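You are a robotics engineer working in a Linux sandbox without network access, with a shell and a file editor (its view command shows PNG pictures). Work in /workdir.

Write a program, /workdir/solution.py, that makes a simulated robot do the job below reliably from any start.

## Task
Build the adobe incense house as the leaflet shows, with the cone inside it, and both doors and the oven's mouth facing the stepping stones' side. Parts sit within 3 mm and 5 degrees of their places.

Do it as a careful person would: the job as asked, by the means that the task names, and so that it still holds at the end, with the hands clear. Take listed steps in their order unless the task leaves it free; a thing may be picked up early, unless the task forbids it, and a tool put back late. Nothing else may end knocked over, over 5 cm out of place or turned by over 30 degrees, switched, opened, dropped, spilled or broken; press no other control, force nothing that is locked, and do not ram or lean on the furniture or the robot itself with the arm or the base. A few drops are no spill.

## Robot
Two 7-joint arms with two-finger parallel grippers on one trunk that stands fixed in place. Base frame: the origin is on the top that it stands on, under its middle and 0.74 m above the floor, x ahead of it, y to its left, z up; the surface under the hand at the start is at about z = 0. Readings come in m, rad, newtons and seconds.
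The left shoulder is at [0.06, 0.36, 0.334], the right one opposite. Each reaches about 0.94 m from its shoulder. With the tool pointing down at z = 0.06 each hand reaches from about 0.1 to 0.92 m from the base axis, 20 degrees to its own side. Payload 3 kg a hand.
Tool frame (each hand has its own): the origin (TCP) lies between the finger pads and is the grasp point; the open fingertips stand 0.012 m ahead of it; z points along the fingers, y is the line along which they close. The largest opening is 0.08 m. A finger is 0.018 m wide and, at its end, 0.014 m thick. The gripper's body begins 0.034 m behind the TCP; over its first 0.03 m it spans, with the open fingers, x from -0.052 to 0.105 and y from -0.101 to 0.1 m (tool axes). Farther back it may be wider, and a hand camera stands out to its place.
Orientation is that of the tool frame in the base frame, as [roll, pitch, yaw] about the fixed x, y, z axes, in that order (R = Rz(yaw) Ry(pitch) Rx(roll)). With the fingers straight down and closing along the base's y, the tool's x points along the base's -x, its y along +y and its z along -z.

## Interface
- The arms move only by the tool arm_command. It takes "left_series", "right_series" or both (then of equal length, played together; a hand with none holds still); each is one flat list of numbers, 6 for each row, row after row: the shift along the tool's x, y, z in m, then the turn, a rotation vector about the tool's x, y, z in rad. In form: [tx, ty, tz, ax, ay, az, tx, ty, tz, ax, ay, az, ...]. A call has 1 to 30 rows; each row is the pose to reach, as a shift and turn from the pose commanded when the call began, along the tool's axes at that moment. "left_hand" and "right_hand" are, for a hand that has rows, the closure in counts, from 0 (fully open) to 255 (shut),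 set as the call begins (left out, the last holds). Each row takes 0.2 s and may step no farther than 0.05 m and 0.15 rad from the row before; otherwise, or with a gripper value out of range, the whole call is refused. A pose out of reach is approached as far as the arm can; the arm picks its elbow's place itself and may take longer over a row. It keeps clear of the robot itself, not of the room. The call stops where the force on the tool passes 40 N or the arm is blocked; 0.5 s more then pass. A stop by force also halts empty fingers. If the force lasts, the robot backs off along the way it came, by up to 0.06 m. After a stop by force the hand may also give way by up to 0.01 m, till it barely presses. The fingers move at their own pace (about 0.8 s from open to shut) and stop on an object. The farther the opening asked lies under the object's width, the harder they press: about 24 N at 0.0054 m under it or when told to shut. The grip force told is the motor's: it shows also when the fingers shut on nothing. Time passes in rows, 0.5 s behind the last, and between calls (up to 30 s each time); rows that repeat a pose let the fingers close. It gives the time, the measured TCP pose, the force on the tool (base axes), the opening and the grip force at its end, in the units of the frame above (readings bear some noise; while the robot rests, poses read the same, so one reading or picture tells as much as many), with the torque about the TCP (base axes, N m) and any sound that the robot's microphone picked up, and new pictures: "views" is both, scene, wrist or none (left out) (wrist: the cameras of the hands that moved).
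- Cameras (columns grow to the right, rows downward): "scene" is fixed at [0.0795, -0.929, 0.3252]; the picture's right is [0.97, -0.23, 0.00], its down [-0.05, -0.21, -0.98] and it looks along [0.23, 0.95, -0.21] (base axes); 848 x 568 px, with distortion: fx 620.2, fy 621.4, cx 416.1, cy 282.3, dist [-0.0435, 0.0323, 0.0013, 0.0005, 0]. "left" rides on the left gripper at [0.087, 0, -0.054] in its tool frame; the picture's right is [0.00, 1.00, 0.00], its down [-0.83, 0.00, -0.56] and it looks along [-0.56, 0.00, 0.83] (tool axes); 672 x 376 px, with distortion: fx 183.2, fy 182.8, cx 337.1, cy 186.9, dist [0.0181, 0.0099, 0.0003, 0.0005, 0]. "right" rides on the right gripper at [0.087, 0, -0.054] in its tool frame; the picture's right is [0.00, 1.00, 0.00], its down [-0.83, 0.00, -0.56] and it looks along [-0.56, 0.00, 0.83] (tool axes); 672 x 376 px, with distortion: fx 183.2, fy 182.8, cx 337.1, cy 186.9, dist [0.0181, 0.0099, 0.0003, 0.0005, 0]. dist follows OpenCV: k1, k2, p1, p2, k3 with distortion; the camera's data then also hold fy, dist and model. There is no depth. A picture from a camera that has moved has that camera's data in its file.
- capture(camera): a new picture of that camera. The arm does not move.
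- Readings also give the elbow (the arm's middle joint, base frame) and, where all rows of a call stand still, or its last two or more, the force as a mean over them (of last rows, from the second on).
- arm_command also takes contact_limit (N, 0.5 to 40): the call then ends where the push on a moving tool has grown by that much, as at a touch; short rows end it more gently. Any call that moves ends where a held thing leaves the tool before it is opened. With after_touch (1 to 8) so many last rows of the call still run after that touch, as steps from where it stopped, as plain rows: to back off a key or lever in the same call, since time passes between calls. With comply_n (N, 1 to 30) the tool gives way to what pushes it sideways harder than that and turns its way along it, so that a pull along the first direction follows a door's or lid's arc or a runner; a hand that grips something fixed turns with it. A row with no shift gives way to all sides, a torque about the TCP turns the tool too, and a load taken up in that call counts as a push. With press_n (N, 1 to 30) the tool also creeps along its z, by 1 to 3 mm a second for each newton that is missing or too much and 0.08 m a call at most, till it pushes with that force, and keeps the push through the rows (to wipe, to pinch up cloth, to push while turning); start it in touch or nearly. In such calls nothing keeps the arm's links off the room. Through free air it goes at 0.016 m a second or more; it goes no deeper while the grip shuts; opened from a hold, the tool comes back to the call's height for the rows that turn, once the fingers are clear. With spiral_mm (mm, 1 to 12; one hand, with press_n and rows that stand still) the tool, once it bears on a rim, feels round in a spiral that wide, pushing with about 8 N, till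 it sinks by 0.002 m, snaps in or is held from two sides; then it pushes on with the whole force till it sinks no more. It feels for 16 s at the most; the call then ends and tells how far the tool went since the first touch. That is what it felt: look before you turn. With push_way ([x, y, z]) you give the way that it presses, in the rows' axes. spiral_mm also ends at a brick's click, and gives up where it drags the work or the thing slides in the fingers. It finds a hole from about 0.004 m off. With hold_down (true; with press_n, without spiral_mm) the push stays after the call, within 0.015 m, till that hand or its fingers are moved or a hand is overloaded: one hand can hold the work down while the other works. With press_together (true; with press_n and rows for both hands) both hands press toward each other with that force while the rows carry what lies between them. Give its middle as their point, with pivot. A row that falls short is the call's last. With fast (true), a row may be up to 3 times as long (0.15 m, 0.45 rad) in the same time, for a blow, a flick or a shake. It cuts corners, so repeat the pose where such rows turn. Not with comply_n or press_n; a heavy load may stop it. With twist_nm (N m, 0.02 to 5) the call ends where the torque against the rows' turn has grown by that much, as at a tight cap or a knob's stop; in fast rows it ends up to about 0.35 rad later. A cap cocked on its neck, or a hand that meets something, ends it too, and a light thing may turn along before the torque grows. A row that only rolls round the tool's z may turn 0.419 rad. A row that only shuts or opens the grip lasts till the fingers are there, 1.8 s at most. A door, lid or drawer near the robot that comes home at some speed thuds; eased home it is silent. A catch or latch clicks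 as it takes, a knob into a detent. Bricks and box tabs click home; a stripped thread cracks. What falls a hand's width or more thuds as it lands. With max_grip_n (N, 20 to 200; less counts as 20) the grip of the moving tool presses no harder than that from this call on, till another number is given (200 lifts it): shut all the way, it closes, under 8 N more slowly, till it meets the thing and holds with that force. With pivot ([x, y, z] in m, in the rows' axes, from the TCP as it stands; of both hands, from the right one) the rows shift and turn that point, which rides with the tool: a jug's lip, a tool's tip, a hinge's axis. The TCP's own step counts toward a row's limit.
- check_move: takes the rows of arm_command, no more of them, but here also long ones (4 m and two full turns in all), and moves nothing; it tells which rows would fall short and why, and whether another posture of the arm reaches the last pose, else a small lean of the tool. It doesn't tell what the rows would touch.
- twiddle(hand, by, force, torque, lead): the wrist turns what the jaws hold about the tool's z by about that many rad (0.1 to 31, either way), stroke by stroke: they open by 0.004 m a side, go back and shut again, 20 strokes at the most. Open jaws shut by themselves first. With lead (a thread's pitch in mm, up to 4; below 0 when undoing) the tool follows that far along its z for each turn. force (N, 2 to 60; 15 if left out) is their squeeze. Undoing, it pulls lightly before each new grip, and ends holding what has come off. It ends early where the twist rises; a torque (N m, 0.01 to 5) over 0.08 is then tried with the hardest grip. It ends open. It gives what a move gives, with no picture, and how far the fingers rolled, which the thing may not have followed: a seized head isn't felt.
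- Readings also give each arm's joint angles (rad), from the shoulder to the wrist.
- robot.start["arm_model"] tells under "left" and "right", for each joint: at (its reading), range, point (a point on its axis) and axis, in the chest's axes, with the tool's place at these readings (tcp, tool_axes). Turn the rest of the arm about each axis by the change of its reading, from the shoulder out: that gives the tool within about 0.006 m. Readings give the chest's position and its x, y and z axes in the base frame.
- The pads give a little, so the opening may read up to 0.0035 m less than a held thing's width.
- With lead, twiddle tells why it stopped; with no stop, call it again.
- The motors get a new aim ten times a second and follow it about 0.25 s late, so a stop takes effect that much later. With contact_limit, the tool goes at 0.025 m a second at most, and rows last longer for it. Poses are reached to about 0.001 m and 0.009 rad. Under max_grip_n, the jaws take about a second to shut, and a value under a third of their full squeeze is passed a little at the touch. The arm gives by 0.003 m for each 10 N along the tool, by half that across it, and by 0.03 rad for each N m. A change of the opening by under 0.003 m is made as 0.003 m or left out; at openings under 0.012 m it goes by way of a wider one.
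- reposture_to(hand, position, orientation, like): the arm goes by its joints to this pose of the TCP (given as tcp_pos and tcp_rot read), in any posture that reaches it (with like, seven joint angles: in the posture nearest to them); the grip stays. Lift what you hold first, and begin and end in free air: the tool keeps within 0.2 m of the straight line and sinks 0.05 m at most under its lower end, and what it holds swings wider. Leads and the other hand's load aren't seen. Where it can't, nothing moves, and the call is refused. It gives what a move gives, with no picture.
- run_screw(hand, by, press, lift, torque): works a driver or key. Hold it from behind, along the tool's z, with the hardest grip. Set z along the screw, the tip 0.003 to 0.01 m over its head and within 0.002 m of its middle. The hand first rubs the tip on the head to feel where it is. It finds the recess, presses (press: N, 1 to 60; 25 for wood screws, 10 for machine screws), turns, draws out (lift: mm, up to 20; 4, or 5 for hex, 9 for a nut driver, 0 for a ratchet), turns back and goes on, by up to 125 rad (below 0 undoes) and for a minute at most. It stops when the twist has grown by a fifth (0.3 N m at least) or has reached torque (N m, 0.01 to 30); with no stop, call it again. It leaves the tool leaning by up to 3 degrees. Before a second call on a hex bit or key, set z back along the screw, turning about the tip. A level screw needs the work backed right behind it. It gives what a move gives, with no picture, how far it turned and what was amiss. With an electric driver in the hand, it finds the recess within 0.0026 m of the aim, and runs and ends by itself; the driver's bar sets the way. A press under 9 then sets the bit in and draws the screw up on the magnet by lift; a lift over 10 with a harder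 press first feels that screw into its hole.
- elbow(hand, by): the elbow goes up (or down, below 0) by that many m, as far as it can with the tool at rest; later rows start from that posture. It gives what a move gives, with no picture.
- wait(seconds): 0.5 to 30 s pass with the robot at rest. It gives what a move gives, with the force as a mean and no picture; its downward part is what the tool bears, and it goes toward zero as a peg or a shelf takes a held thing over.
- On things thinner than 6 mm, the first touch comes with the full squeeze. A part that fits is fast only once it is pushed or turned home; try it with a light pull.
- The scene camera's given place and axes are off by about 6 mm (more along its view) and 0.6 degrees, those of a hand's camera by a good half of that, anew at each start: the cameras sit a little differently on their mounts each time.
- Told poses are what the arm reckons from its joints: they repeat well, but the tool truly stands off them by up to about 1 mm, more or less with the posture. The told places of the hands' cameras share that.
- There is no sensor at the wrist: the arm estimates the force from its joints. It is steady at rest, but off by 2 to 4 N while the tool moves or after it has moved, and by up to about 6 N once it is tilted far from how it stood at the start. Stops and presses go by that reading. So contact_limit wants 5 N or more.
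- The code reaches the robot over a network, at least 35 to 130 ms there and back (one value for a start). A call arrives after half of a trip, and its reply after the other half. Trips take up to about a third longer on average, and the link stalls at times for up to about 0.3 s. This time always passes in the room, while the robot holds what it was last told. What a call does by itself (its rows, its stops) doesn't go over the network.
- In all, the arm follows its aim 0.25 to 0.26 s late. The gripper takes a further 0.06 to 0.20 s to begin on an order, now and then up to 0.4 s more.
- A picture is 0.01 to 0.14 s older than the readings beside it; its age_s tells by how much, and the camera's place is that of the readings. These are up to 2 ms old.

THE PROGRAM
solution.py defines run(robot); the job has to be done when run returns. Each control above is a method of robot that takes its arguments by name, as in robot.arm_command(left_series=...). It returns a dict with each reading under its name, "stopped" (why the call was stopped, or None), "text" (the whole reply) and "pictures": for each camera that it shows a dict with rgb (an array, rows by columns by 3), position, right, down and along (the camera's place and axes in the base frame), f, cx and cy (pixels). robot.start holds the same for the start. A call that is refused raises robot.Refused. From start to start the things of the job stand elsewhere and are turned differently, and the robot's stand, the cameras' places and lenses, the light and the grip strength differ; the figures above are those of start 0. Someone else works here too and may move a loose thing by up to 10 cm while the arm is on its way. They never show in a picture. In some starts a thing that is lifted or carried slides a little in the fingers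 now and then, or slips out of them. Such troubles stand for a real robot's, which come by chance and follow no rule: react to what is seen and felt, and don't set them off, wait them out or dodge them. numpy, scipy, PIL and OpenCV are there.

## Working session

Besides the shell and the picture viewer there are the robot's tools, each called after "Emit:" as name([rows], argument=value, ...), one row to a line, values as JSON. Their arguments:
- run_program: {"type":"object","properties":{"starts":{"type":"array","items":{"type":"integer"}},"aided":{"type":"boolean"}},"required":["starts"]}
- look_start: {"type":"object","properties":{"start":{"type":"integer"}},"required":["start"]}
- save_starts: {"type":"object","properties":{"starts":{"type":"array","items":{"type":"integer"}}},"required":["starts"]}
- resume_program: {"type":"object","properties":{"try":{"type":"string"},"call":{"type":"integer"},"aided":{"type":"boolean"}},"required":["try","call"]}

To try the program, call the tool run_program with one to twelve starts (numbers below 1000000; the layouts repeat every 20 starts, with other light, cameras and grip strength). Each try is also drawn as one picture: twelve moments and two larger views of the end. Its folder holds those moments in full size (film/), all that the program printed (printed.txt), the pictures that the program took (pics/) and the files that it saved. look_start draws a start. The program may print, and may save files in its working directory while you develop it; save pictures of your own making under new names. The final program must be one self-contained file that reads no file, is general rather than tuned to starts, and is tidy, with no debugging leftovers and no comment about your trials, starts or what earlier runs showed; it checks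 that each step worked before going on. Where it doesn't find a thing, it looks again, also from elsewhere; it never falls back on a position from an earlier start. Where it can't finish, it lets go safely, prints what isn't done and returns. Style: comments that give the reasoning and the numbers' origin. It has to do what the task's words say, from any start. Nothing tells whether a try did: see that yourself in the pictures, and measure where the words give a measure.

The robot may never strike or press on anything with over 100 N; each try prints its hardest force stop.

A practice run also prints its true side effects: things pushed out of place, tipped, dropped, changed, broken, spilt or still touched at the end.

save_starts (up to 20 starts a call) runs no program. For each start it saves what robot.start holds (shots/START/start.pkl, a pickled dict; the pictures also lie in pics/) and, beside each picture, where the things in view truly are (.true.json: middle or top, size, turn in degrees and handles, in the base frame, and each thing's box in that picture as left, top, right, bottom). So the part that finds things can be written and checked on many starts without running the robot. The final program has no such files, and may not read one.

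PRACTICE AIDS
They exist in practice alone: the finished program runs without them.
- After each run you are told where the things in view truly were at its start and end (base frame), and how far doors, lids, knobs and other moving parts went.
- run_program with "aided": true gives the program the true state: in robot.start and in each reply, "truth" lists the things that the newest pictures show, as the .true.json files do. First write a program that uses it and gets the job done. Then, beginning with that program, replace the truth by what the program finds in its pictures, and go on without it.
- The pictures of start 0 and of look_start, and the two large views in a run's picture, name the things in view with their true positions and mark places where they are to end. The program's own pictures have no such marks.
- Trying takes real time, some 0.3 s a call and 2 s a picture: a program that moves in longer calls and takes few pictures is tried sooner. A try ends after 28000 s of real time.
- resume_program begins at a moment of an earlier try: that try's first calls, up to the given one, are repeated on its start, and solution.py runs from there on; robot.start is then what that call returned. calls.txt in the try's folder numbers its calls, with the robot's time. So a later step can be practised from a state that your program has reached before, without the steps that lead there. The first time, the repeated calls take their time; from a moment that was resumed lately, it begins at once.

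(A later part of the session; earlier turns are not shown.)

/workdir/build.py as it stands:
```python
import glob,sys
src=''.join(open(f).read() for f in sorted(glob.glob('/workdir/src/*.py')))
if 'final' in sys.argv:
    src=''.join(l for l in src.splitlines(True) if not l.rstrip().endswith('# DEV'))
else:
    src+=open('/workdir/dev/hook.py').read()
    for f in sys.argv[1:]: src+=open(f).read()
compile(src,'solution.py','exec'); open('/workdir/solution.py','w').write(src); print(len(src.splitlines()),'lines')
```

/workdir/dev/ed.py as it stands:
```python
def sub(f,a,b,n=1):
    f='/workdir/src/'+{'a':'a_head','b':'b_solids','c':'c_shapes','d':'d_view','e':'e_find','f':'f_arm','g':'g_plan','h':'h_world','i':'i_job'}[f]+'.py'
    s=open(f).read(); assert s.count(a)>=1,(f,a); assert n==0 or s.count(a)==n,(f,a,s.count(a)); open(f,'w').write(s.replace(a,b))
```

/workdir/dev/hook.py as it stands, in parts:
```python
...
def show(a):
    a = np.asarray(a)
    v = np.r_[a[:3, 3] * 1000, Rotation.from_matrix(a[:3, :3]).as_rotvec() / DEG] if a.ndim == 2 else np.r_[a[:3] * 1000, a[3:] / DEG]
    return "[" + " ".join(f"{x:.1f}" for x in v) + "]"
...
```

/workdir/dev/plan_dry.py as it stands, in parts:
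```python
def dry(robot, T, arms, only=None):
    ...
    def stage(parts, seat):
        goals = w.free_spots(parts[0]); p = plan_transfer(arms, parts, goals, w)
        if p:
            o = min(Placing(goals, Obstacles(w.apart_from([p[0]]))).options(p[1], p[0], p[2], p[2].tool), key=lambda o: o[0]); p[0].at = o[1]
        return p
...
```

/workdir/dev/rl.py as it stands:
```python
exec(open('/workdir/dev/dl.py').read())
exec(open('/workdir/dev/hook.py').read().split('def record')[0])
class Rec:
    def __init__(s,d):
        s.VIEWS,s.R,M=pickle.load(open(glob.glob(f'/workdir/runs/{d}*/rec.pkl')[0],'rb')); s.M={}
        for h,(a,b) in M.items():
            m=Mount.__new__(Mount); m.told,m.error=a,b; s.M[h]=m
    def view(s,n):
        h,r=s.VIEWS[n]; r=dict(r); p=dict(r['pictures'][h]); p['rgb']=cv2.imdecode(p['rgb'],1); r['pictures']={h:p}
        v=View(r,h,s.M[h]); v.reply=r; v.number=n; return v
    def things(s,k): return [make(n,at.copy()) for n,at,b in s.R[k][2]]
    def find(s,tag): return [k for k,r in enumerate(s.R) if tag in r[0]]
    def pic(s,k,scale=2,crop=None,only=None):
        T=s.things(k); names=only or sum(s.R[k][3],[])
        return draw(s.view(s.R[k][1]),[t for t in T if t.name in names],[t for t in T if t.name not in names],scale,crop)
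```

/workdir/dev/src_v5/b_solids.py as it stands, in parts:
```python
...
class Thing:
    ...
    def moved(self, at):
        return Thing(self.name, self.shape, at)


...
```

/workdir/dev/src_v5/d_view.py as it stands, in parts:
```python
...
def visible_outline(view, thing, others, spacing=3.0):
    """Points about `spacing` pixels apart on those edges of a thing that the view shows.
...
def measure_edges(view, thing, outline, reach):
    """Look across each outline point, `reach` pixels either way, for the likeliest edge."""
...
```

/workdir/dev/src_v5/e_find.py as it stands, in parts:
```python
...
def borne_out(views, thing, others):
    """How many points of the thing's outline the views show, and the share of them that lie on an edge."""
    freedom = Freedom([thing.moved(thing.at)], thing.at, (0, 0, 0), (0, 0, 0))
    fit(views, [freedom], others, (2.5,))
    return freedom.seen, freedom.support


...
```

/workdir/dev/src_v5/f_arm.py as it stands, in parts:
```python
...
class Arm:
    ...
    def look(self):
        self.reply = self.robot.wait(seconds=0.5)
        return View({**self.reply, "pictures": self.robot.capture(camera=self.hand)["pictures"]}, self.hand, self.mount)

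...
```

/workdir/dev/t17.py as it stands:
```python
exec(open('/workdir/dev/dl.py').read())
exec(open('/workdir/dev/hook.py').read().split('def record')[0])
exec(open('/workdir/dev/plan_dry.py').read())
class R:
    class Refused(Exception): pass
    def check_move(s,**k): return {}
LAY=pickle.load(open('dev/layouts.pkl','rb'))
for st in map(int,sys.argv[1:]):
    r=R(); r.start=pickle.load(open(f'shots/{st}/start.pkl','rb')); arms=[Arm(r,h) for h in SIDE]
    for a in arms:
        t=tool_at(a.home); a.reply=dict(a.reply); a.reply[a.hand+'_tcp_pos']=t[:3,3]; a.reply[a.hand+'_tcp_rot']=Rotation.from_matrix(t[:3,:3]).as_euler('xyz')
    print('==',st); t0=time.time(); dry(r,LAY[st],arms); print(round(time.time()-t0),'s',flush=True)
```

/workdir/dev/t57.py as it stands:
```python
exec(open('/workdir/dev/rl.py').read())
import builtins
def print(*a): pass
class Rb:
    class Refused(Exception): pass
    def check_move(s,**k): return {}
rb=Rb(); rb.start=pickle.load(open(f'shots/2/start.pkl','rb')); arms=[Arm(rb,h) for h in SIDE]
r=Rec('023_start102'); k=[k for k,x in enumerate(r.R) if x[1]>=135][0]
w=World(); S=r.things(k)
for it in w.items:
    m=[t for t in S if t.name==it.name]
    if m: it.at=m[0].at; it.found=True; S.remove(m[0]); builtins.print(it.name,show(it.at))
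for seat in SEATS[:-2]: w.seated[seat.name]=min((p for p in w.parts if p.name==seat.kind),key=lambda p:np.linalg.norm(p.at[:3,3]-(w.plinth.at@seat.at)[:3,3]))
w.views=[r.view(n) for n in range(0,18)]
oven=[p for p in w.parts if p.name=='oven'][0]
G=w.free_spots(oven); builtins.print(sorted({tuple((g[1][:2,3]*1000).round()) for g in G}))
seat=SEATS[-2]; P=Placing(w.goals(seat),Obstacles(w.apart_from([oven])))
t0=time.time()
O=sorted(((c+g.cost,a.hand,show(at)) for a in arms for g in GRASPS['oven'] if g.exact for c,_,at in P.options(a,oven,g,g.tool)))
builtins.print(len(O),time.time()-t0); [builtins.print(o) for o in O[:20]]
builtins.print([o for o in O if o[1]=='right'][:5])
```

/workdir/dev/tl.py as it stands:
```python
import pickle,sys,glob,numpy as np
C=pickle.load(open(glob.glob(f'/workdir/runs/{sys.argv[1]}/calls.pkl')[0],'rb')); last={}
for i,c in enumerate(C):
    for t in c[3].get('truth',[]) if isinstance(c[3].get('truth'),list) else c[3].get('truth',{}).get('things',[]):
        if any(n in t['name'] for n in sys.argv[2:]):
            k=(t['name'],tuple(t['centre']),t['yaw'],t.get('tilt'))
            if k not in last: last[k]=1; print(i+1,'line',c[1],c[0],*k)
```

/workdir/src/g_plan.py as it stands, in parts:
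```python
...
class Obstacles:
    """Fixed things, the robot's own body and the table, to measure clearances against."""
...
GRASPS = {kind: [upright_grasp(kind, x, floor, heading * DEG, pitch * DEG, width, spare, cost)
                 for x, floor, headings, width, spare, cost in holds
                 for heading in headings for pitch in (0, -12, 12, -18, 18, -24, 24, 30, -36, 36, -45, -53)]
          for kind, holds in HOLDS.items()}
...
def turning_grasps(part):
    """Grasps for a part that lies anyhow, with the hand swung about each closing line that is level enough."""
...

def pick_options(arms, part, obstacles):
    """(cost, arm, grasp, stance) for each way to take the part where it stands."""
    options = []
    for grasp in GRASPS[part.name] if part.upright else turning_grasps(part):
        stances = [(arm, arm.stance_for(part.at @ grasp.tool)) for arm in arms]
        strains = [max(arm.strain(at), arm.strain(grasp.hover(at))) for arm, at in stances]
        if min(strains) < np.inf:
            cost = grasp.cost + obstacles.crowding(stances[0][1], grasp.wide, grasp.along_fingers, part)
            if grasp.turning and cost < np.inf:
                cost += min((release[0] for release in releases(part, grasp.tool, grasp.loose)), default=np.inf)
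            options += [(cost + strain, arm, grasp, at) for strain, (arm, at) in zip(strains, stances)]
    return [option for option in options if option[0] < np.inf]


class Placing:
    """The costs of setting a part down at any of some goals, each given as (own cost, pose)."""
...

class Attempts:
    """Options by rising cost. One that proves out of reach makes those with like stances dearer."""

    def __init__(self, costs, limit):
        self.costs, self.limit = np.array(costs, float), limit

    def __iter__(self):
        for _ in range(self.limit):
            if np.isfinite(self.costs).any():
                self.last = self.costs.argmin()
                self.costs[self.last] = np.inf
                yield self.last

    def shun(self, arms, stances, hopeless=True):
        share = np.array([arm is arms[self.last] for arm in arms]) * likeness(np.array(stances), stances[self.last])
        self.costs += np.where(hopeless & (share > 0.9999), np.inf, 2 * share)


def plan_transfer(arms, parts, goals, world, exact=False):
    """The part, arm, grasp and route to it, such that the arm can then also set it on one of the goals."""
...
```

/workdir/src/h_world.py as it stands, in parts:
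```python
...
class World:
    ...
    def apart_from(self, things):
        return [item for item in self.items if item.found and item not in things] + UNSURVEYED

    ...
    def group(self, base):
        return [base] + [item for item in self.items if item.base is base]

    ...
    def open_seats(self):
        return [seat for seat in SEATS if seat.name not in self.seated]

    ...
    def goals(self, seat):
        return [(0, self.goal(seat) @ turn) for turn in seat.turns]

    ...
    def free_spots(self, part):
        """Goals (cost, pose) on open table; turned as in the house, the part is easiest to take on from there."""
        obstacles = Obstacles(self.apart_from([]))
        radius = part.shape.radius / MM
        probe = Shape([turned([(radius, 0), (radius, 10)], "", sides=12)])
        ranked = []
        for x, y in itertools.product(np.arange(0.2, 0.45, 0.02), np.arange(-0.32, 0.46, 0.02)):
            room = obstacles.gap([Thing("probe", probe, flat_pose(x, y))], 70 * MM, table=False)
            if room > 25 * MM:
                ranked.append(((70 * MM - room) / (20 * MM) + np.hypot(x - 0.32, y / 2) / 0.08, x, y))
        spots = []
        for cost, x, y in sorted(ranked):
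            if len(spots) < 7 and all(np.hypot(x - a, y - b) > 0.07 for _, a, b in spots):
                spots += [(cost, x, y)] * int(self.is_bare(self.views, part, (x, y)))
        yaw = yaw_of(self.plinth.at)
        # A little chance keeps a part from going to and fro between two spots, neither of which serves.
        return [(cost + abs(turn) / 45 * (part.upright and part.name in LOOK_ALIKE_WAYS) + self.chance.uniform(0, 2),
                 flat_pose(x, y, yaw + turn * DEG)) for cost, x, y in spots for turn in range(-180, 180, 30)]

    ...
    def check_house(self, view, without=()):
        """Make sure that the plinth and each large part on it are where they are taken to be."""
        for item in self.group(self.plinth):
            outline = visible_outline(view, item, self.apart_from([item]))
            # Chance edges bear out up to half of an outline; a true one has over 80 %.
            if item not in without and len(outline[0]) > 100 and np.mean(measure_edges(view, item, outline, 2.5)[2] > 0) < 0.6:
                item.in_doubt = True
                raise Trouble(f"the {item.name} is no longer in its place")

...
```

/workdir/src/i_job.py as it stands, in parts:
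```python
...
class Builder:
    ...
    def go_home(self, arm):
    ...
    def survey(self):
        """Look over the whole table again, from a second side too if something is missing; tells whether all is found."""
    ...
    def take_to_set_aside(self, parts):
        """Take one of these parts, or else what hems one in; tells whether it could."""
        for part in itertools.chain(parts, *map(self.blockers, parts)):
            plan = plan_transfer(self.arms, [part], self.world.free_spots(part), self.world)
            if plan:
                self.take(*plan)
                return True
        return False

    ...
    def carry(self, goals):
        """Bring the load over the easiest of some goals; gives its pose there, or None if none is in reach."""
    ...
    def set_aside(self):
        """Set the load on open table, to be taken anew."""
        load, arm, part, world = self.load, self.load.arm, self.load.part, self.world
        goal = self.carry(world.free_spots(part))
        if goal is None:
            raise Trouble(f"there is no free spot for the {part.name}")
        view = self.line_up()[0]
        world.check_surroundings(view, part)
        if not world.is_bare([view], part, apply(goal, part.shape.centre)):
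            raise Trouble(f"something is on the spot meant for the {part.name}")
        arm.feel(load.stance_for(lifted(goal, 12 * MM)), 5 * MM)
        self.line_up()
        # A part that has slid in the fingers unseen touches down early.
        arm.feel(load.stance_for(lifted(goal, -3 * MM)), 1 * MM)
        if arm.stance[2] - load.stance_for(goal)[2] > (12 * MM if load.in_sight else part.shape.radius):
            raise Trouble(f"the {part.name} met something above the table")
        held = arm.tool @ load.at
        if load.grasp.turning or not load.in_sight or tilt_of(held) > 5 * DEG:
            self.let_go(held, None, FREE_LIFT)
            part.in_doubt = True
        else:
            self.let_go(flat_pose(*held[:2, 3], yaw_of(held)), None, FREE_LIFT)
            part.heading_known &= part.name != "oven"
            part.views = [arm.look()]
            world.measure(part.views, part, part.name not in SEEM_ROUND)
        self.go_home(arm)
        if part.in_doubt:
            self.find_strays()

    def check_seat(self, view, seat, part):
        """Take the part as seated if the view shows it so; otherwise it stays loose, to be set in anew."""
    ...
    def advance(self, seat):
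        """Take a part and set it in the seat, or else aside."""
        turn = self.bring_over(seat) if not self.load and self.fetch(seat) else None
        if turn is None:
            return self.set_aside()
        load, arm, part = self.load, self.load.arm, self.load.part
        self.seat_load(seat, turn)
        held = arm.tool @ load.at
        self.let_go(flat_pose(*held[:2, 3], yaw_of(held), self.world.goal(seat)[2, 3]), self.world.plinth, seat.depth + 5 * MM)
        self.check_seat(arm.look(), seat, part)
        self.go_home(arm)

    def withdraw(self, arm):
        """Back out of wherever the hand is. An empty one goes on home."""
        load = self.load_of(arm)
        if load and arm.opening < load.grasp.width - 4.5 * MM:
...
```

Emit:
look_start(start=2)

```text
time_s: 0.0
left_tcp_pos: [0.4849, 0.0209, 0.3227]
left_tcp_rot: [-3.141, 0.0, 3.141]
left_wrist_force: [0.0, 0.0, 0.0]
left_ft_torque: [0.0, 0.0, 0.0]
left_grip_width: 0.08
left_grip_force: 0.1
left_joint angles: [0.597, -0.002, 0.077, 2.098, 0.0, 1.047, 0.674]
left_elbow: [0.1239, 0.309, 0.6501]
right_tcp_pos: [0.5731, -0.3602, 0.3223]
right_tcp_rot: [-3.141, 0.0, 3.141]
right_wrist_force: [0.0, 0.0, 0.0]
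right_ft_torque: [0.0, 0.0, 0.0]
right_grip_width: 0.08
right_grip_force: 0.1
right_joint angles: [0.017, -0.091, -0.017, 2.203, -0.002, 1.03, 0.002]
right_elbow: [0.1131, -0.36, 0.6558]
chest position: [0.0002, -0.0001, 0.334]
chest axes: [[1.0, 0.0, 0.0], [0.0, 1.0, 0.0], [0.0, 0.0, 1.0]]
pictures: runs/024_start2/pics/000_scene.png, runs/024_start2/pics/000_right.png, runs/024_start2/pics/000_left.png
```

```bash
cd /workdir; export OMP_NUM_THREADS=1; python3 - <<'E'
exec(open('/workdir/dev/ed.py').read())
sub('g','''def pick_options(arms, part, obstacles):
    """(cost, arm, grasp, stance) for each way to take the part where it stands."""
    options = []
    for grasp in GRASPS[part.name] if part.upright else turning_grasps(part):
''','''def pick_options(arms, part, obstacles, grasps=None):
    """(cost, arm, grasp, stance) for each way to take the part where it stands."""
    options = []
    for grasp in grasps or (GRASPS[part.name] if part.upright else turning_grasps(part)):
''')
sub('g','''class Attempts:
''','''def spots_aside(arms, part, world):
    """Goals on open table. For the part that is next to be placed, the cost of taking it on from there counts too."""
    spots, seat = world.free_spots(part), next(iter(world.open_seats()), None)
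    if not (seat and seat.kind == part.name and part.upright):
        return spots
    obstacles = Obstacles(world.apart_from([part]))
    placing = Placing(world.goals(seat), obstacles)
    holds = sorted(((cost, arm, grasp) for arm in arms for grasp in GRASPS[part.name] if grasp.exact
                    for cost, _, _ in placing.options(arm, part, grasp, grasp.tool)), key=lambda hold: hold[0] + hold[2].cost)
    return [(cost + 2 * min([20] + [more + pick[0] for more, arm, grasp in holds[:30]
                                    for pick in pick_options([arm], part.moved(spot), obstacles, [grasp])]), spot)
            for cost, spot in spots]


class Attempts:
''')
sub('i','plan = plan_transfer(self.arms, [part], self.world.free_spots(part), self.world)','plan = plan_transfer(self.arms, [part], spots_aside(self.arms, part, self.world), self.world)')
sub('i','goal = self.carry(world.free_spots(part))','goal = self.carry(spots_aside(self.arms, part, world))')
sub('h','if len(spots) < 7 and','if len(spots) < 9 and')
sub('g','for pitch in (0, -12, 12, -18,','for pitch in (0, -6, 6, -12, 12, -18,')
E
cat >> dev/t57.py <<'E'
t0=time.time(); G=sorted(spots_aside(arms,oven,w),key=lambda g:g[0]); builtins.print(time.time()-t0)
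for g in G[:12]: builtins.print(round(g[0],1),show(g[1]))
E
python3 dev/t57.py | tail -22; sed -i 's/goals = w.free_spots(parts\[0\])/goals = spots_aside(arms, parts[0], w)/' dev/plan_dry.py
```

```text
cactus [400.2 260.6 0.3 0.0 0.0 -90.0]
oven [198.6 201.3 -0.0 0.0 0.0 -92.1]
holder [224.0 -94.9 6.8 -0.1 -0.1 -62.3]
chimney [227.0 -121.5 70.5 0.1 0.1 72.9]
cone [224.4 -95.1 14.9 -0.1 0.1 -2.0]
[(np.float64(260.0), np.float64(400.0)), (np.float64(280.0), np.float64(300.0)), (np.float64(320.0), np.float64(220.0)), (np.float64(320.0), np.float64(360.0)), (np.float64(320.0), np.float64(440.0)), (np.float64(340.0), np.float64(-160.0)), (np.float64(340.0), np.float64(-80.0)), (np.float64(400.0), np.float64(380.0)), (np.float64(440.0), np.float64(440.0))]
1 0.8764755725860596
(np.float64(5.016272228500677), 'left', '[176.9 -194.9 34.7 -92.1 0.0 -0.0]')
[]
2.7917909622192383
13.8 [440.0 440.0 0.0 -0.0 -0.0 -92.1]
14.6 [440.0 440.0 0.0 0.0 0.0 -32.1]
14.8 [440.0 440.0 0.0 0.0 0.0 -62.1]
15.8 [440.0 440.0 0.0 -0.0 -0.0 -122.1]
16.2 [440.0 440.0 0.0 -0.0 -0.0 -152.1]
16.3 [440.0 440.0 0.0 0.0 0.0 27.9]
16.6 [400.0 380.0 0.0 -0.0 -0.0 -92.1]
16.8 [440.0 440.0 0.0 0.0 0.0 -2.1]
17.0 [340.0 -160.0 0.0 0.0 0.0 -62.1]
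17.3 [400.0 380.0 0.0 -0.0 -0.0 -122.1]
17.8 [440.0 440.0 0.0 0.0 0.0 57.9]
18.0 [400.0 380.0 0.0 -0.0 -0.0 -152.1]
```

View /workdir/runs/024_start2/pics/000_scene.png

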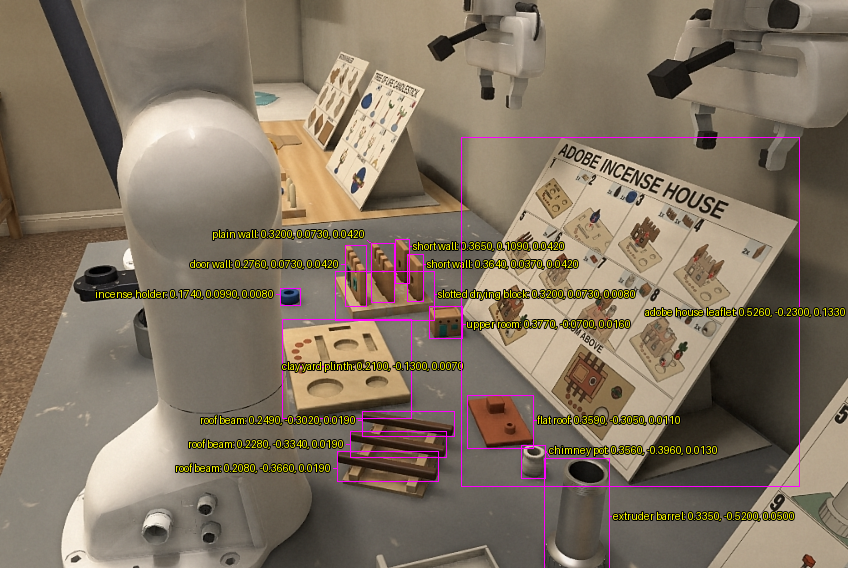

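```bash
cd /workdir; export OMP_NUM_THREADS=1; cat > dev/t58.py <<'E'
exec(open('/workdir/dev/rl.py').read())
import builtins
def print(*a): pass
for f in sorted(sum((glob.glob(f'/workdir/runs/{g}') for g in sys.argv[1:]),[])):
    run=f.split('/')[-1]; r=Rec(run)
    for k,x in enumerate(r.R):
        if x[0] not in('house','low'): continue
        v=r.view(x[1]); T=r.things(k)
        for t,(n,at,b) in zip(T,x[2]):
            if b=='plinth' or n=='plinth':
                O=[u for u in T if u is not t]; o=visible_outline(v,t,O)
                if len(o[0])>15:
                    e=np.mean(measure_edges(v,t,o,2.5)[2]>0)
                    if e<0.62: builtins.print(run[:3]+run[9:],x[0],x[1],n,len(o[0]),round(e,2),round(borne_out([v],t,O)[1],2),flush=True)
E
(timeout 560 python3 dev/t58.py '020*' '021*' > /tmp/a.txt 2>&1 &) ; timeout 560 python3 dev/t58.py '022*' '023*' > /tmp/b.txt 2>&1; sleep 3; cat /tmp/a.txt /tmp/b.txt | head -120
```

```text
02042 house 50 plain wall 179 0.52 0.34
02042 house 57 plain wall 97 0.56 0.23
02042 house 58 plain wall 94 0.51 0.2
02042 house 59 plain wall 89 0.34 0.1
02042 house 60 plain wall 75 0.37 0.17
02042 house 61 plain wall 96 0.42 0.11
02042 house 65 plain wall 126 0.48 0.21
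02049 house 116 door wall 30 0.6 0.07
02049 house 122 roof 56 0.61 0.21
02049 house 123 roof 46 0.59 0.22
02049 house 124 roof 46 0.5 0.24
02049 house 189 chimney 27 0.56 0.3
02053 house 82 door wall 38 0.45 0.21
02053 house 110 plain wall 16 0.44 0.25
02053 house 111 door wall 70 0.57 0.16
02053 house 111 plain wall 17 0.47 0.41
02053 house 113 plain wall 16 0.56 0.44
02053 house 114 plain wall 17 0.47 0.24
02053 house 115 door wall 72 0.39 0.12
02053 house 115 plain wall 19 0.37 0.32
02059 house 75 door wall 54 0.61 0.52
02271 house 83 plain wall 183 0.45 0.28
02276 house 56 door wall 89 0.48 0.29
02276 house 57 door wall 95 0.44 0.22
02276 house 58 door wall 99 0.45 0.21
02276 house 59 door wall 105 0.46 0.25
02276 house 60 door wall 103 0.5 0.26
02280 house 66 door wall 86 0.59 0.55
02280 house 68 door wall 92 0.61 0.57
02282 house 55 door wall 103 0.27 0.14
02282 house 56 door wall 105 0.25 0.13
02282 house 57 door wall 109 0.27 0.15
02282 house 58 door wall 108 0.2 0.11
02293 house 92 door wall 50 0.6 0.5
02293 house 93 door wall 16 0.06 0.0
02372 house 77 short wall 37 0.43 0.14
02372 house 82 short wall 37 0.27 0.05
02372 house 83 door wall 62 0.61 0.42
02372 house 83 short wall 37 0.16 0.05
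02372 house 84 short wall 36 0.28 0.08
02372 house 91 short wall 23 0.57 0.09
02372 house 96 short wall 22 0.41 0.23
02372 house 97 short wall 24 0.33 0.25
02372 house 98 short wall 23 0.48 0.13
02374 house 90 door wall 19 0.37 0.21
02374 house 106 door wall 21 0.33 0.19
02374 low 117 roof 38 0.53 0.32
02377 house 129 beam 42 0.57 0.5
02377 house 140 room 67 0.46 0.31
02377 house 146 chimney 128 0.49 0.27
02391 house 175 roof 27 0.26 0.04
```

```bash
cd /workdir; export OMP_NUM_THREADS=1; python3 - <<'E'
exec(open('/workdir/dev/ed.py').read())
sub('h','''        """Make sure that the plinth and each large part on it are where they are taken to be."""
        for item in self.group(self.plinth):
            outline = visible_outline(view, item, self.apart_from([item]))
            # Chance edges bear out up to half of an outline; a true one has over 80 %.
            if item not in without and len(outline[0]) > 100 and np.mean(measure_edges(view, item, outline, 2.5)[2] > 0) < 0.6:
''','''        """Make sure that the plinth and each part on it are where they are taken to be."""
        for item in self.group(self.plinth):
            outline = visible_outline(view, item, self.apart_from([item]))
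            # Chance edges bear out up to half of an outline; a true one has over 80 %, unless little of it is in view.
            points = len(outline[0]) * (item not in without)
            if points > 30 and np.mean(measure_edges(view, item, outline, 2.5)[2] > 0) < (0.6 if points > 100 else 0.45):
''')
sub('i','''        self.check_seat(arm.look(), seat, part)
        self.go_home(arm)
''','''        self.check_seat(arm.look(), seat, part)
        self.go_home(arm)
        if not self.world.open_seats():
            # A last look over the whole; whatever has left its seat is set in again.
            self.survey()
''')
E
python3 dev/tl.py 023_start77 roof | head -8; grep -n -B6 -A3 'not where it was seen' runs/023_start77/log.txt | cut -c1-170 | head -30; python3 dev/tl.py 023_start78 holder | head; grep -n -B6 -A3 'not where it was seen' runs/023_start78/log.txt | cut -c1-170 | head -30;  grep -n -B8 -A30 'not where it was seen' runs/023_start91/log.txt | cut -c1-170 | head -60
```

```text
1 line 0 arm_command roof beam (0.352, -0.287, 0.019) 15.0 0
1 line 0 arm_command roof beam (0.361, -0.323, 0.019) 15.0 0
1 line 0 arm_command roof beam (0.371, -0.36, 0.019) 15.0 0
1 line 0 arm_command flat roof (0.495, -0.364, 0.011) 23.0 0
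344 line 215 arm_command roof beam (0.361, -0.324, 0.019) 15.0 0
347 line 217 arm_command roof beam (0.361, -0.324, 0.031) 15.0 0
348 line 217 arm_command roof beam (0.36, -0.323, 0.102) 15.0 0
350 line 217 arm_command roof beam (0.315, -0.038, 0.102) 1.0 3
312-       newest 107 0.92
313-     measure roof #89 | roof 210 0.95 [0.0 -0.3 0.3 -0.0 0.0 -0.0]
314-       newest 103 0.98
315-     feel [-0.4 0.4 0.1 -0.1 0.0 0.2] False [0.0, 1.3, -0.2] 0.0342
316-     measure roof #90 | roof 351 0.62 [-0.0 0.0 0.3 -0.0 -0.0 0.0]
317-       newest 141 0.09
318:Looking again: the roof is not where it was seen.
319-== flat roof 802.5
320-     posture right [0.489, -0.26, -1.168, 2.101, -0.26, 1.154, -1.784]
321-     posture left [0.485, -0.251, -1.168, 2.098, -0.255, 1.155, -1.787]
1 line 0 arm_command incense holder (0.369, -0.078, 0.008) -104.0 0
85 line 32 arm_command incense holder (0.325, -0.111, 0.008) -104.0 0
185 line 72 arm_command incense holder (0.324, -0.111, 0.008) -105.0 0
188 line 74 arm_command incense holder (0.324, -0.11, 0.021) -105.0 0
189 line 74 arm_command incense holder (0.324, -0.111, 0.096) -105.0 0
191 line 74 arm_command incense holder (0.201, -0.086, 0.059) -95.0 0
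192 line 74 wait incense holder (0.201, -0.087, 0.059) -95.0 0
194 line 76 arm_command incense holder (0.201, -0.087, 0.059) -94.0 0
195 line 76 arm_command incense holder (0.202, -0.088, 0.027) -95.0 0
198 line 80 arm_command incense holder (0.202, -0.088, 0.015) -94.0 0
30-       newest 56 0.93
31-     measure holder #19 | holder 112 0.96 [-0.0 0.3 0.0 -0.0 -0.0 0.0]
32-       newest 56 1.00
33-     feel [-0.3 0.2 -0.6 0.1 -0.0 -0.1] False [-0.5, -0.5, -0.1] 0.052
34-     measure holder #20 | holder 198 0.74 [-0.0 -0.0 -0.0 -0.0 -0.0 0.0]
35-       newest 86 0.41
36:Looking again: the holder is not where it was seen.
37-== incense holder 176.9
38-     posture left [0.482, -0.244, -1.164, 2.096, -0.246, 1.159, -1.794]
39-     posture left [0.487, -0.257, -1.169, 2.098, -0.257, 1.157, -1.787]
314-  plan beam left cost 4.2 [420.7 420.9 14.4 -116.2 0.0 0.0] [229.1 -55.6 68.4 -86.4 -0.0 -0.1] 5 6 0.18
315-     measure beam #90 | beam 69 0.91 [-0.3 -0.2 -0.1 0.0 -0.0 0.1]
316-       newest 69 0.91
317-     measure beam #91 | beam 147 0.97 [0.4 0.5 1.0 0.0 -0.0 -0.1]
318-       newest 77 1.00
319-     feel [0.2 -0.3 -0.9 -0.2 0.1 -0.2] False [-0.4, 0.2, -0.7] 0.0203
320-     measure beam #92 | beam 234 0.63 [0.0 -0.0 1.0 0.0 -0.0 -0.0]
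321-       newest 87 0.05
322:Looking again: the beam is not where it was seen.
323-== middle beam 857.0
324-     posture left [0.496, -0.255, -1.176, 2.096, -0.258, 1.162, -1.785]
325-     posture left [0.485, -0.258, -1.166, 2.101, -0.258, 1.155, -1.782]
326-     posture right [0.51, -0.26, -1.187, 2.091, -0.264, 1.168, -1.782]
327-  not where it was: beam
328-  search leaflet 0.81 [536.7 -725.6 0.2 0.0 -0.0 -0.4]
329-  search beam 0.99 [353.2 456.1 0.5 -0.0 0.0 63.7]
330-     shown door wall 309 0.86
331-     shown plain wall 275 0.86
332-     shown short wall 103 0.76
333-     shown short wall 127 0.85
334-     shown beam 161 0.81
335-     shown beam 168 0.87
336-     shown holder 40 1.00
337-     shown cone 11 1.00
338-  look plan left cost 13.4 [361.6 459.4 129.5 -160.0 20.0 -0.0]
339-  look plan left cost 12.6 [360.0 462.0 129.5 -140.0 20.0 0.0]
340-  look plan left cost 12.7 [362.0 440.5 131.2 -60.0 0.0 0.0]
341-  look plan left cost 12.1 [371.1 455.9 131.2 -0.0 0.0 0.0]
342-  look plan left cost 12.4 [362.3 471.5 131.2 60.0 0.0 0.0]
343-  look plan left cost 14.4 [350.3 473.8 131.2 100.0 0.0 0.0]
344-     posture left [0.49, -0.255, -1.171, 2.096, -0.255, 1.157, -1.785]
345-  confirm beam 419 1.00 [-0.1 0.2 -0.9 -0.1 -0.3 -0.1]
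346-     alikes beam 209/1.00/11 209/1.00/1 193/1.00/171 193/1.00/179 193/1.00/177 193/1.00/169 192/1.00/179
347-  identify [353.2 456.1 0.0 0.0 0.0 0.0] | beam 209 1.00 [354.5 455.6 1.0 6.8 -10.8 -115.9]
348-  registered beam [353.6 456.0 0.0 0.0 0.0 -116.3] None False
349-== middle beam 982.0
350-  plan beam left cost 6.9 [375.4 499.9 13.0 63.7 0.0 -0.0] [232.6 -103.8 67.8 -86.4 -0.0 -0.0] 4 7 0.18
351-     measure beam #111 | beam 83 1.00 [-0.2 0.1 -0.0 -0.0 0.0 -0.0]
352-       newest 83 1.00
```

```bash
cd /workdir; export OMP_NUM_THREADS=1; python3 build.py; (timeout 570 python3 dev/t17.py 0 1 2 3 4 5 6 7 8 9 > /tmp/a.txt 2>&1 &) ; timeout 570 python3 dev/t17.py 10 11 12 13 14 15 16 17 18 19 > /tmp/b.txt 2>&1; sleep 3; cat /tmp/a.txt /tmp/b.txt | grep -v '  plan' | tr '\n' ';'
```

```text
2552 lines
== 0;  NO DIRECT PLAN flat roof 0;30 s;== 1;22 s;== 2;  NO DIRECT PLAN dome oven 1;25 s;== 3;20 s;== 4;19 s;== 5;20 s;== 6;19 s;== 7;21 s;== 8;21 s;== 9;20 s;== 10;23 s;== 11;  NO DIRECT PLAN middle beam 0;31 s;== 12;23 s;== 13;  NO DIRECT PLAN right wall 0;36 s;== 14;22 s;== 15;13 s;== 16;22 s;== 17;18 s;== 18;22 s;== 19;  missing cone;17 s;
```

Emit:
run_program(starts=[122,112,118,116,105,119,113,110], aided=true)

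```text
start 122: the program ran to its end; ended at 1719 s after 1041 calls; force stops 2, the hardest at 56 N; side effects: none; picture: runs/025_start122/film.png
truly, at the start (base frame, m): clay yard plinth middle [0.21, -0.13, 0.007], turned -92.0 degrees; door wall middle [0.276, 0.073, 0.042], turned -91.0 degrees; plain wall middle [0.32, 0.073, 0.042], turned -91.0 degrees; short wall middle [0.365, 0.109, 0.042], turned -91.0 degrees; short wall middle [0.364, 0.037, 0.042], turned -91.0 degrees; roof beam middle [0.249, -0.302, 0.019], turned -32.0 degrees; roof beam middle [0.228, -0.334, 0.019], turned -32.0 degrees; roof beam middle [0.208, -0.366, 0.019], turned -32.0 degrees; flat roof middle [0.359, -0.305, 0.011], turned -98.0 degrees; upper room middle [0.377, -0.07, 0.016], turned -6.0 degrees; chimney pot middle [0.356, -0.396, 0.013], turned 63.0 degrees; incense holder middle [0.174, 0.099, 0.008], turned -76.0 degrees; incense cone middle [0.11, -0.113, 0.016], turned 104.0 degrees; dome oven middle [0.073, -0.242, 0.02], turned 69.0 degrees; adobe house leaflet middle [0.526, -0.23, 0.133], turned -87.0 degrees; slotted drying block middle [0.32, 0.073, 0.008], turned -91.0 degrees
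truly, at the end (base frame, m): clay yard plinth middle [0.21, -0.13, 0.007], turned -92.0 degrees; door wall middle [0.192, -0.093, 0.041], turned -92.0 degrees; plain wall middle [0.258, -0.095, 0.041], turned -92.0 degrees; short wall middle [0.223, -0.146, 0.041], turned 178.0 degrees; short wall middle [0.227, -0.044, 0.041], turned 178.0 degrees; roof beam middle [0.225, -0.068, 0.059], turned -1.0 degrees; roof beam middle [0.224, -0.121, 0.059], turned -2.0 degrees; roof beam middle [0.226, -0.094, 0.059], turned -2.0 degrees; flat roof middle [0.225, -0.094, 0.074], turned -92.0 degrees; upper room middle [0.226, -0.077, 0.087], turned -92.0 degrees; chimney pot middle [0.228, -0.122, 0.084], turned 154.0 degrees; incense holder middle [0.225, -0.094, 0.015], turned -137.0 degrees; dome oven middle [0.177, -0.195, 0.027], turned -91.0 degrees; clay cactus middle [0.241, -0.199, 0.041], turned -93.0 degrees; extruder leaflet middle [0.534, -0.775, 0.133], turned -90.0 degrees; coil die middle [0.324, -0.61, 0.023], turned -90.0 degrees
real 2189 cpu 209 seated 14 troubles ['the left arm stopped: stopped in row 4 (left hand): the held thing left the tool; the commanded pose is now the measured one.', 'the hand met something on its way down to the room.'] []

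start 112: the program ran to its end; ended at 1230 s after 766 calls; force stops 0; side effects: none; picture: runs/025_start112/film.png
truly, at the start (base frame, m): clay yard plinth middle [0.303, -0.084, 0.007], turned -95.0 degrees; door wall middle [0.369, 0.14, 0.042], turned -98.0 degrees; plain wall middle [0.413, 0.134, 0.042], turned -98.0 degrees; short wall middle [0.461, 0.163, 0.042], turned -98.0 degrees; short wall middle [0.451, 0.092, 0.042], turned -98.0 degrees; roof beam middle [0.234, -0.266, 0.019], turned 27.0 degrees; roof beam middle [0.251, -0.299, 0.019], turned 27.0 degrees; roof beam middle [0.268, -0.333, 0.019], turned 27.0 degrees; flat roof middle [0.425, -0.375, 0.011], turned 8.0 degrees; upper room middle [0.178, -0.012, 0.016], turned 35.0 degrees; chimney pot middle [0.471, -0.192, 0.013], turned -150.0 degrees; incense holder middle [0.29, 0.067, 0.008], turned 76.0 degrees; incense cone middle [0.3, 0.116, 0.016], turned 10.0 degrees; dome oven middle [0.43, -0.096, 0.02], turned 35.0 degrees; clay cactus middle [0.416, -0.25, 0.034], turned -13.0 degrees; extruder barrel middle [0.435, -0.47, 0.05], turned -90.0 degrees
truly, at the end (base frame, m): clay yard plinth middle [0.303, -0.084, 0.007], turned -95.0 degrees; door wall middle [0.286, -0.047, 0.041], turned -95.0 degrees; plain wall middle [0.352, -0.052, 0.041], turned -95.0 degrees; short wall middle [0.324, 0.001, 0.041], turned 175.0 degrees; short wall middle [0.315, -0.101, 0.041], turned 175.0 degrees; roof beam middle [0.321, -0.024, 0.059], turned -5.0 degrees; roof beam middle [0.316, -0.076, 0.059], turned -5.0 degrees; roof beam middle [0.319, -0.05, 0.059], turned -5.0 degrees; flat roof middle [0.319, -0.05, 0.074], turned -94.0 degrees; upper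 room middle [0.32, -0.032, 0.087], turned -95.0 degrees; chimney pot middle [0.321, -0.077, 0.084], turned -91.0 degrees; incense holder middle [0.32, -0.05, 0.015], turned 84.0 degrees; dome oven middle [0.267, -0.148, 0.027], turned -95.0 degrees; clay cactus middle [0.33, -0.155, 0.041], turned -96.0 degrees; extruder leaflet middle [0.634, -0.725, 0.133], turned -90.0 degrees; candle middle [0.347, 0.661, 0.04], turned -90.0 degrees
real 1536 cpu 132 seated 14 troubles [] []

start 118: the program ran to its end; ended at 1214 s after 735 calls; force stops 0; side effects: none; picture: runs/025_start118/film.png
truly, at the start (base frame, m): clay yard plinth middle [0.225, -0.057, 0.007], turned 74.0 degrees; door wall middle [0.365, 0.146, 0.042], turned -53.0 degrees; plain wall middle [0.4, 0.172, 0.042], turned -53.0 degrees; short wall middle [0.414, 0.227, 0.042], turned -53.0 degrees; short wall middle [0.457, 0.17, 0.042], turned -53.0 degrees; roof beam middle [0.283, -0.27, 0.019], turned 34.0 degrees; roof beam middle [0.304, -0.302, 0.019], turned 34.0 degrees; roof beam middle [0.326, -0.333, 0.019], turned 34.0 degrees; flat roof middle [0.461, -0.209, 0.011], turned 64.0 degrees; upper room middle [0.439, -0.104, 0.016], turned 46.0 degrees; chimney pot middle [0.25, 0.094, 0.013], turned -68.0 degrees; incense holder middle [0.369, -0.078, 0.008], turned -104.0 degrees; dome oven middle [0.46, -0.015, 0.02], turned -82.0 degrees; clay cactus middle [0.441, -0.326, 0.034], turned 35.0 degrees; adobe house leaflet middle [0.641, -0.023, 0.133], turned -90.0 degrees; slotted drying block middle [0.4, 0.172, 0.008], turned -53.0 degrees
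truly, at the end (base frame, m): clay yard plinth middle [0.225, -0.057, 0.007], turned 74.0 degrees; door wall middle [0.233, -0.096, 0.041], turned 74.0 degrees; plain wall middle [0.169, -0.079, 0.041], turned -106.0 degrees; short wall middle [0.188, -0.136, 0.041], turned -16.0 degrees; short wall middle [0.215, -0.039, 0.041], turned -15.0 degrees; roof beam middle [0.194, -0.113, 0.059], turned 164.0 degrees; roof beam middle [0.208, -0.062, 0.059], turned 164.0 degrees; roof beam middle [0.202, -0.088, 0.059], turned -16.0 degrees; flat roof middle [0.201, -0.087, 0.074], turned 74.0 degrees; upper room middle [0.196, -0.105, 0.087], turned 74.0 degrees; chimney pot middle [0.204, -0.06, 0.084], turned -68.0 degrees; incense holder middle [0.202, -0.088, 0.015], turned -103.0 degrees; dome oven middle [0.271, -0.002, 0.027], turned 75.0 degrees; clay cactus middle [0.21, 0.018, 0.041], turned 74.0 degrees; extruder leaflet middle [0.634, -0.725, 0.133], turned -90.0 degrees; coil die middle [0.424, -0.56, 0.023], turned -90.0 degrees
real 1542 cpu 131 seated 14 troubles [] []

start 116: the program ran to its end; ended at 1776 s after 1011 calls; force stops 0; side effects: none; picture: runs/025_start116/film.png
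truly, at the start (base frame, m): clay yard plinth middle [0.247, -0.026, 0.007], turned -1.0 degrees; door wall middle [0.388, 0.279, 0.042], turned -121.0 degrees; plain wall middle [0.426, 0.256, 0.042], turned -121.0 degrees; short wall middle [0.482, 0.264, 0.042], turned -121.0 degrees; short wall middle [0.445, 0.202, 0.042], turned -121.0 degrees; roof beam middle [0.287, -0.173, 0.019], turned -19.0 degrees; roof beam middle [0.275, -0.209, 0.019], turned -19.0 degrees; roof beam middle [0.262, -0.244, 0.019], turned -19.0 degrees; flat roof middle [0.414, -0.215, 0.011], turned -22.0 degrees; upper room middle [0.281, 0.244, 0.016], turned -57.0 degrees; chimney pot middle [0.486, 0.009, 0.013], turned 98.0 degrees; incense holder middle [0.499, -0.069, 0.008], turned -22.0 degrees; incense cone middle [0.269, 0.144, 0.016], turned 69.0 degrees; dome oven middle [0.393, 0.107, 0.02], turned -67.0 degrees; clay cactus middle [0.409, -0.048, 0.034], turned -159.0 degrees; adobe house leaflet middle [0.639, 0.019, 0.133], turned -91.0 degrees
truly, at the end (base frame, m): clay yard plinth middle [0.247, -0.026, 0.007], turned -1.0 degrees; door wall middle [0.211, -0.044, 0.041], turned -1.0 degrees; plain wall middle [0.212, 0.023, 0.041], turned 179.0 degrees; short wall middle [0.262, -0.012, 0.041], turned -91.0 degrees; short wall middle [0.16, -0.01, 0.041], turned -91.0 degrees; roof beam middle [0.185, -0.011, 0.059], turned -91.0 degrees; roof beam middle [0.239, -0.011, 0.059], turned 89.0 degrees; roof beam middle [0.212, -0.011, 0.059], turned -91.0 degrees; flat roof middle [0.211, -0.011, 0.074], turned -1.0 degrees; upper room middle [0.193, -0.011, 0.087], turned -2.0 degrees; chimney pot middle [0.239, -0.008, 0.084], turned 97.0 degrees;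 dome oven middle [0.312, -0.057, 0.027], turned -8.0 degrees; clay cactus middle [0.316, 0.007, 0.041], turned -1.0 degrees; candle middle [0.347, 0.709, 0.04], turned -90.0 degrees; extruder leaflet middle [0.634, -0.625, 0.133], turned -90.0 degrees; screw block middle [0.46, -0.795, 0.018], turned -90.0 degrees
real 2236 cpu 261 seated 14 troubles ['the left arm stopped: stopped in row 6 (left hand): the held thing left the tool; the commanded pose is now the measured one.', 'the left arm stopped: stopped in row 5 (left hand): the held thing left the tool; the commanded pose is now the measured one.'] []

start 105: the program ran to its end; ended at 1216 s after 732 calls; force stops 0; side effects: none; picture: runs/025_start105/film.png
truly, at the start (base frame, m): clay yard plinth middle [0.294, -0.002, 0.007], turned -92.0 degrees; door wall middle [0.247, 0.264, 0.042], turned -86.0 degrees; plain wall middle [0.291, 0.268, 0.042], turned -86.0 degrees; short wall middle [0.332, 0.307, 0.042], turned -86.0 degrees; short wall middle [0.337, 0.235, 0.042], turned -86.0 degrees; roof beam middle [0.265, -0.145, 0.019], turned 2.0 degrees; roof beam middle [0.267, -0.183, 0.019], turned 2.0 degrees; roof beam middle [0.268, -0.221, 0.019], turned 2.0 degrees; flat roof middle [0.456, -0.203, 0.011], turned 101.0 degrees; upper room middle [0.407, 0.22, 0.016], turned -83.0 degrees; chimney pot middle [0.448, -0.032, 0.013], turned -1.0 degrees; incense holder middle [0.142, 0.112, 0.008], turned -7.0 degrees; incense cone middle [0.513, 0.291, 0.016], turned -75.0 degrees; dome oven middle [0.413, 0.039, 0.02], turned -19.0 degrees; clay cactus middle [0.32, -0.273, 0.034], turned 10.0 degrees; adobe house leaflet middle [0.632, -0.008, 0.133], turned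 -92.0 degrees
truly, at the end (base frame, m): clay yard plinth middle [0.294, -0.002, 0.007], turned -92.0 degrees; door wall middle [0.276, 0.034, 0.041], turned -92.0 degrees; plain wall middle [0.343, 0.031, 0.041], turned -92.0 degrees; short wall middle [0.308, -0.018, 0.041], turned -2.0 degrees; short wall middle [0.312, 0.084, 0.041], turned -2.0 degrees; roof beam middle [0.311, 0.032, 0.059], turned -2.0 degrees; roof beam middle [0.309, 0.006, 0.059], turned -2.0 degrees; roof beam middle [0.31, 0.059, 0.059], turned -2.0 degrees; flat roof middle [0.31, 0.034, 0.074], turned -92.0 degrees; upper room middle [0.311, 0.052, 0.087], turned -92.0 degrees; chimney pot middle [0.313, 0.007, 0.084], turned -10.0 degrees; incense holder middle [0.309, 0.033, 0.015], turned -8.0 degrees; dome oven middle [0.261, -0.068, 0.027], turned -93.0 degrees; clay cactus middle [0.325, -0.072, 0.041], turned -92.0 degrees; candle middle [0.347, 0.709, 0.04], turned -90.0 degrees; candle middle [0.347, 0.761, 0.04], turned -90.0 degrees
real 1506 cpu 130 seated 14 troubles [] []

start 119: the program ran to its end; ended at 1415 s after 841 calls; force stops 0; side effects: none; picture: runs/025_start119/film.png
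truly, at the start (base frame, m): clay yard plinth middle [0.295, 0.02, 0.007], turned -90.0 degrees; door wall middle [0.334, 0.286, 0.042], turned -88.0 degrees; plain wall middle [0.378, 0.288, 0.042], turned -88.0 degrees; short wall middle [0.42, 0.325, 0.042], turned -88.0 degrees; short wall middle [0.423, 0.253, 0.042], turned -88.0 degrees; roof beam middle [0.189, -0.182, 0.019], turned 21.0 degrees; roof beam middle [0.203, -0.217, 0.019], turned 21.0 degrees; roof beam middle [0.216, -0.253, 0.019], turned 21.0 degrees; flat roof middle [0.43, -0.099, 0.011], turned -23.0 degrees; upper room middle [0.552, 0.252, 0.016], turned 74.0 degrees; chimney pot middle [0.404, 0.045, 0.013], turned -23.0 degrees; incense holder middle [0.221, 0.213, 0.008], turned 29.0 degrees; incense cone middle [0.161, 0.114, 0.016], turned 74.0 degrees; dome oven middle [0.397, -0.213, 0.02], turned 131.0 degrees; clay cactus middle [0.456, 0.06, 0.034], turned 128.0 degrees; adobe house leaflet middle [0.6, -0.013, 0.133], turned -89.0 degrees
truly, at the end (base frame, m): clay yard plinth middle [0.295, 0.02, 0.007], turned -90.0 degrees; door wall middle [0.276, 0.056, 0.041], turned -90.0 degrees; plain wall middle [0.342, 0.055, 0.041], turned -90.0 degrees; short wall middle [0.309, 0.005, 0.041], turned -180.0 degrees; short wall middle [0.309, 0.106, 0.041], turned 0.0 degrees; roof beam middle [0.31, 0.055, 0.059], turned 0.0 degrees; roof beam middle [0.309, 0.029, 0.059], turned 0.0 degrees; roof beam middle [0.309, 0.082, 0.059], turned 0.0 degrees; flat roof middle [0.31, 0.055, 0.074], turned -90.0 degrees; upper room middle [0.31, 0.072, 0.087], turned -90.0 degrees; chimney pot middle [0.314, 0.028, 0.084], turned -81.0 degrees; dome oven middle [0.265, -0.046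, 0.027], turned -91.0 degrees; clay cactus middle [0.329, -0.048, 0.041], turned -86.0 degrees; candle middle [0.347, 0.709, 0.04], turned -90.0 degrees; candle middle [0.347, 0.761, 0.04], turned -90.0 degrees; extruder leaflet middle [0.634, -0.625, 0.133], turned -90.0 degrees
real 1744 cpu 177 seated 14 troubles [] []

start 113: the program ran to its end; ended at 1843 s after 1122 calls; force stops 0; side effects: none; picture: runs/025_start113/film.png
truly, at the start (base frame, m): clay yard plinth middle [0.28, -0.084, 0.007], turned -91.0 degrees; door wall middle [0.39, 0.098, 0.042], turned -90.0 degrees; plain wall middle [0.434, 0.098, 0.042], turned -90.0 degrees; short wall middle [0.478, 0.134, 0.042], turned -90.0 degrees; short wall middle [0.478, 0.062, 0.042], turned -90.0 degrees; roof beam middle [0.278, -0.23, 0.019], turned 1.0 degrees; roof beam middle [0.279, -0.268, 0.019], turned 1.0 degrees; roof beam middle [0.279, -0.306, 0.019], turned 1.0 degrees; flat roof middle [0.445, -0.4, 0.011], turned -3.0 degrees; upper room middle [0.478, -0.038, 0.016], turned 74.0 degrees; incense holder middle [0.371, 0.266, 0.008], turned 155.0 degrees; incense cone middle [0.315, 0.198, 0.016], turned 70.0 degrees; dome oven middle [0.432, -0.168, 0.02], turned 45.0 degrees; clay cactus middle [0.484, -0.311, 0.034], turned 73.0 degrees; adobe house leaflet middle [0.622, -0.075, 0.133], turned -90.0 degrees; extruder barrel middle [0.435, -0.47, 0.05], turned -90.0 degrees
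truly, at the end (base frame, m): clay yard plinth middle [0.28, -0.084, 0.007], turned -91.0 degrees; door wall middle [0.262, -0.049, 0.041], turned -91.0 degrees; plain wall middle [0.328, -0.05, 0.041], turned -91.0 degrees; short wall middle [0.294, -0.1, 0.041], turned 179.0 degrees; short wall middle [0.296, 0.003, 0.041], turned -1.0 degrees; roof beam middle [0.296, -0.023, 0.059], turned -1.0 degrees; roof beam middle [0.295, -0.049, 0.059], turned 179.0 degrees; roof beam middle [0.294, -0.076, 0.059], turned -1.0 degrees; flat roof middle [0.294, -0.047, 0.074], turned -91.0 degrees; upper room middle [0.295, -0.03, 0.087], turned -92.0 degrees; chimney pot middle [0.297, -0.075, 0.084], turned -4.0 degrees; incense holder middle [0.295, -0.048, 0.015], turned 154.0 degrees; dome oven middle [0.249, -0.15, 0.027], turned -92.0 degrees; clay cactus middle [0.313, -0.154, 0.041], turned -91.0 degrees; extruder leaflet middle [0.634, -0.725, 0.133], turned -90.0 degrees; coil die middle [0.424, -0.56, 0.023], turned -90.0 degrees
real 2293 cpu 214 seated 14 troubles ['the left arm stopped: stopped in row 7 (left hand): the held thing left the tool; the commanded pose is now the measured one.', 'the door wall is no longer in its place.'] []

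start 110: the program ran to its end; ended at 1637 s after 949 calls; force stops 0; side effects: none; picture: runs/025_start110/film.png
truly, at the start (base frame, m): clay yard plinth middle [0.195, 0.017, 0.007], turned -72.0 degrees; door wall middle [0.335, 0.276, 0.042], turned -93.0 degrees; plain wall middle [0.379, 0.273, 0.042], turned -93.0 degrees; short wall middle [0.425, 0.307, 0.042], turned -93.0 degrees; short wall middle [0.421, 0.235, 0.042], turned -93.0 degrees; roof beam middle [0.338, -0.153, 0.019], turned -7.0 degrees; roof beam middle [0.333, -0.19, 0.019], turned -7.0 degrees; roof beam middle [0.329, -0.228, 0.019], turned -7.0 degrees; flat roof middle [0.448, -0.251, 0.011], turned 6.0 degrees; upper room middle [0.46, -0.139, 0.016], turned -16.0 degrees; chimney pot middle [0.233, 0.182, 0.013], turned 163.0 degrees; incense holder middle [0.488, 0.279, 0.008], turned 101.0 degrees; incense cone middle [0.381, 0.113, 0.016], turned -133.0 degrees; dome oven middle [0.384, -0.084, 0.02], turned 41.0 degrees; clay cactus middle [0.139, -0.158, 0.034], turned -71.0 degrees; adobe house leaflet middle [0.64, 0.011, 0.133], turned -91.0 degrees
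truly, at the end (base frame, m): clay yard plinth middle [0.195, 0.017, 0.007], turned -72.0 degrees; door wall middle [0.166, 0.045, 0.041], turned -72.0 degrees; plain wall middle [0.229, 0.065, 0.041], turned -72.0 degrees; short wall middle [0.213, 0.006, 0.041], turned -162.0 degrees; short wall middle [0.182, 0.103, 0.041], turned -162.0 degrees; roof beam middle [0.189, 0.08, 0.059], turned 19.0 degrees; roof beam middle [0.196, 0.054, 0.059], turned 18.0 degrees; roof beam middle [0.204, 0.03, 0.059], turned 17.0 degrees; flat roof middle [0.198, 0.056, 0.074], turned -72.0 degrees; upper room middle [0.192, 0.073, 0.087], turned -72.0 degrees; chimney pot middle [0.21, 0.031, 0.084], turned 83.0 degrees; dome oven middle [0.186, -0.055, 0.027], turned -76.0 degrees; clay cactus middle [0.247, -0.037, 0.041], turned -72.0 degrees; candle middle [0.347, 0.709, 0.04], turned -90.0 degrees; candle middle [0.347, 0.761, 0.04], turned -90.0 degrees; extruder leaflet middle [0.634, -0.625, 0.133], turned -90.0 degrees
real 2090 cpu 192 seated 14 troubles ['the room is not where it was seen.', 'the chimney is no longer in its place.'] []
```

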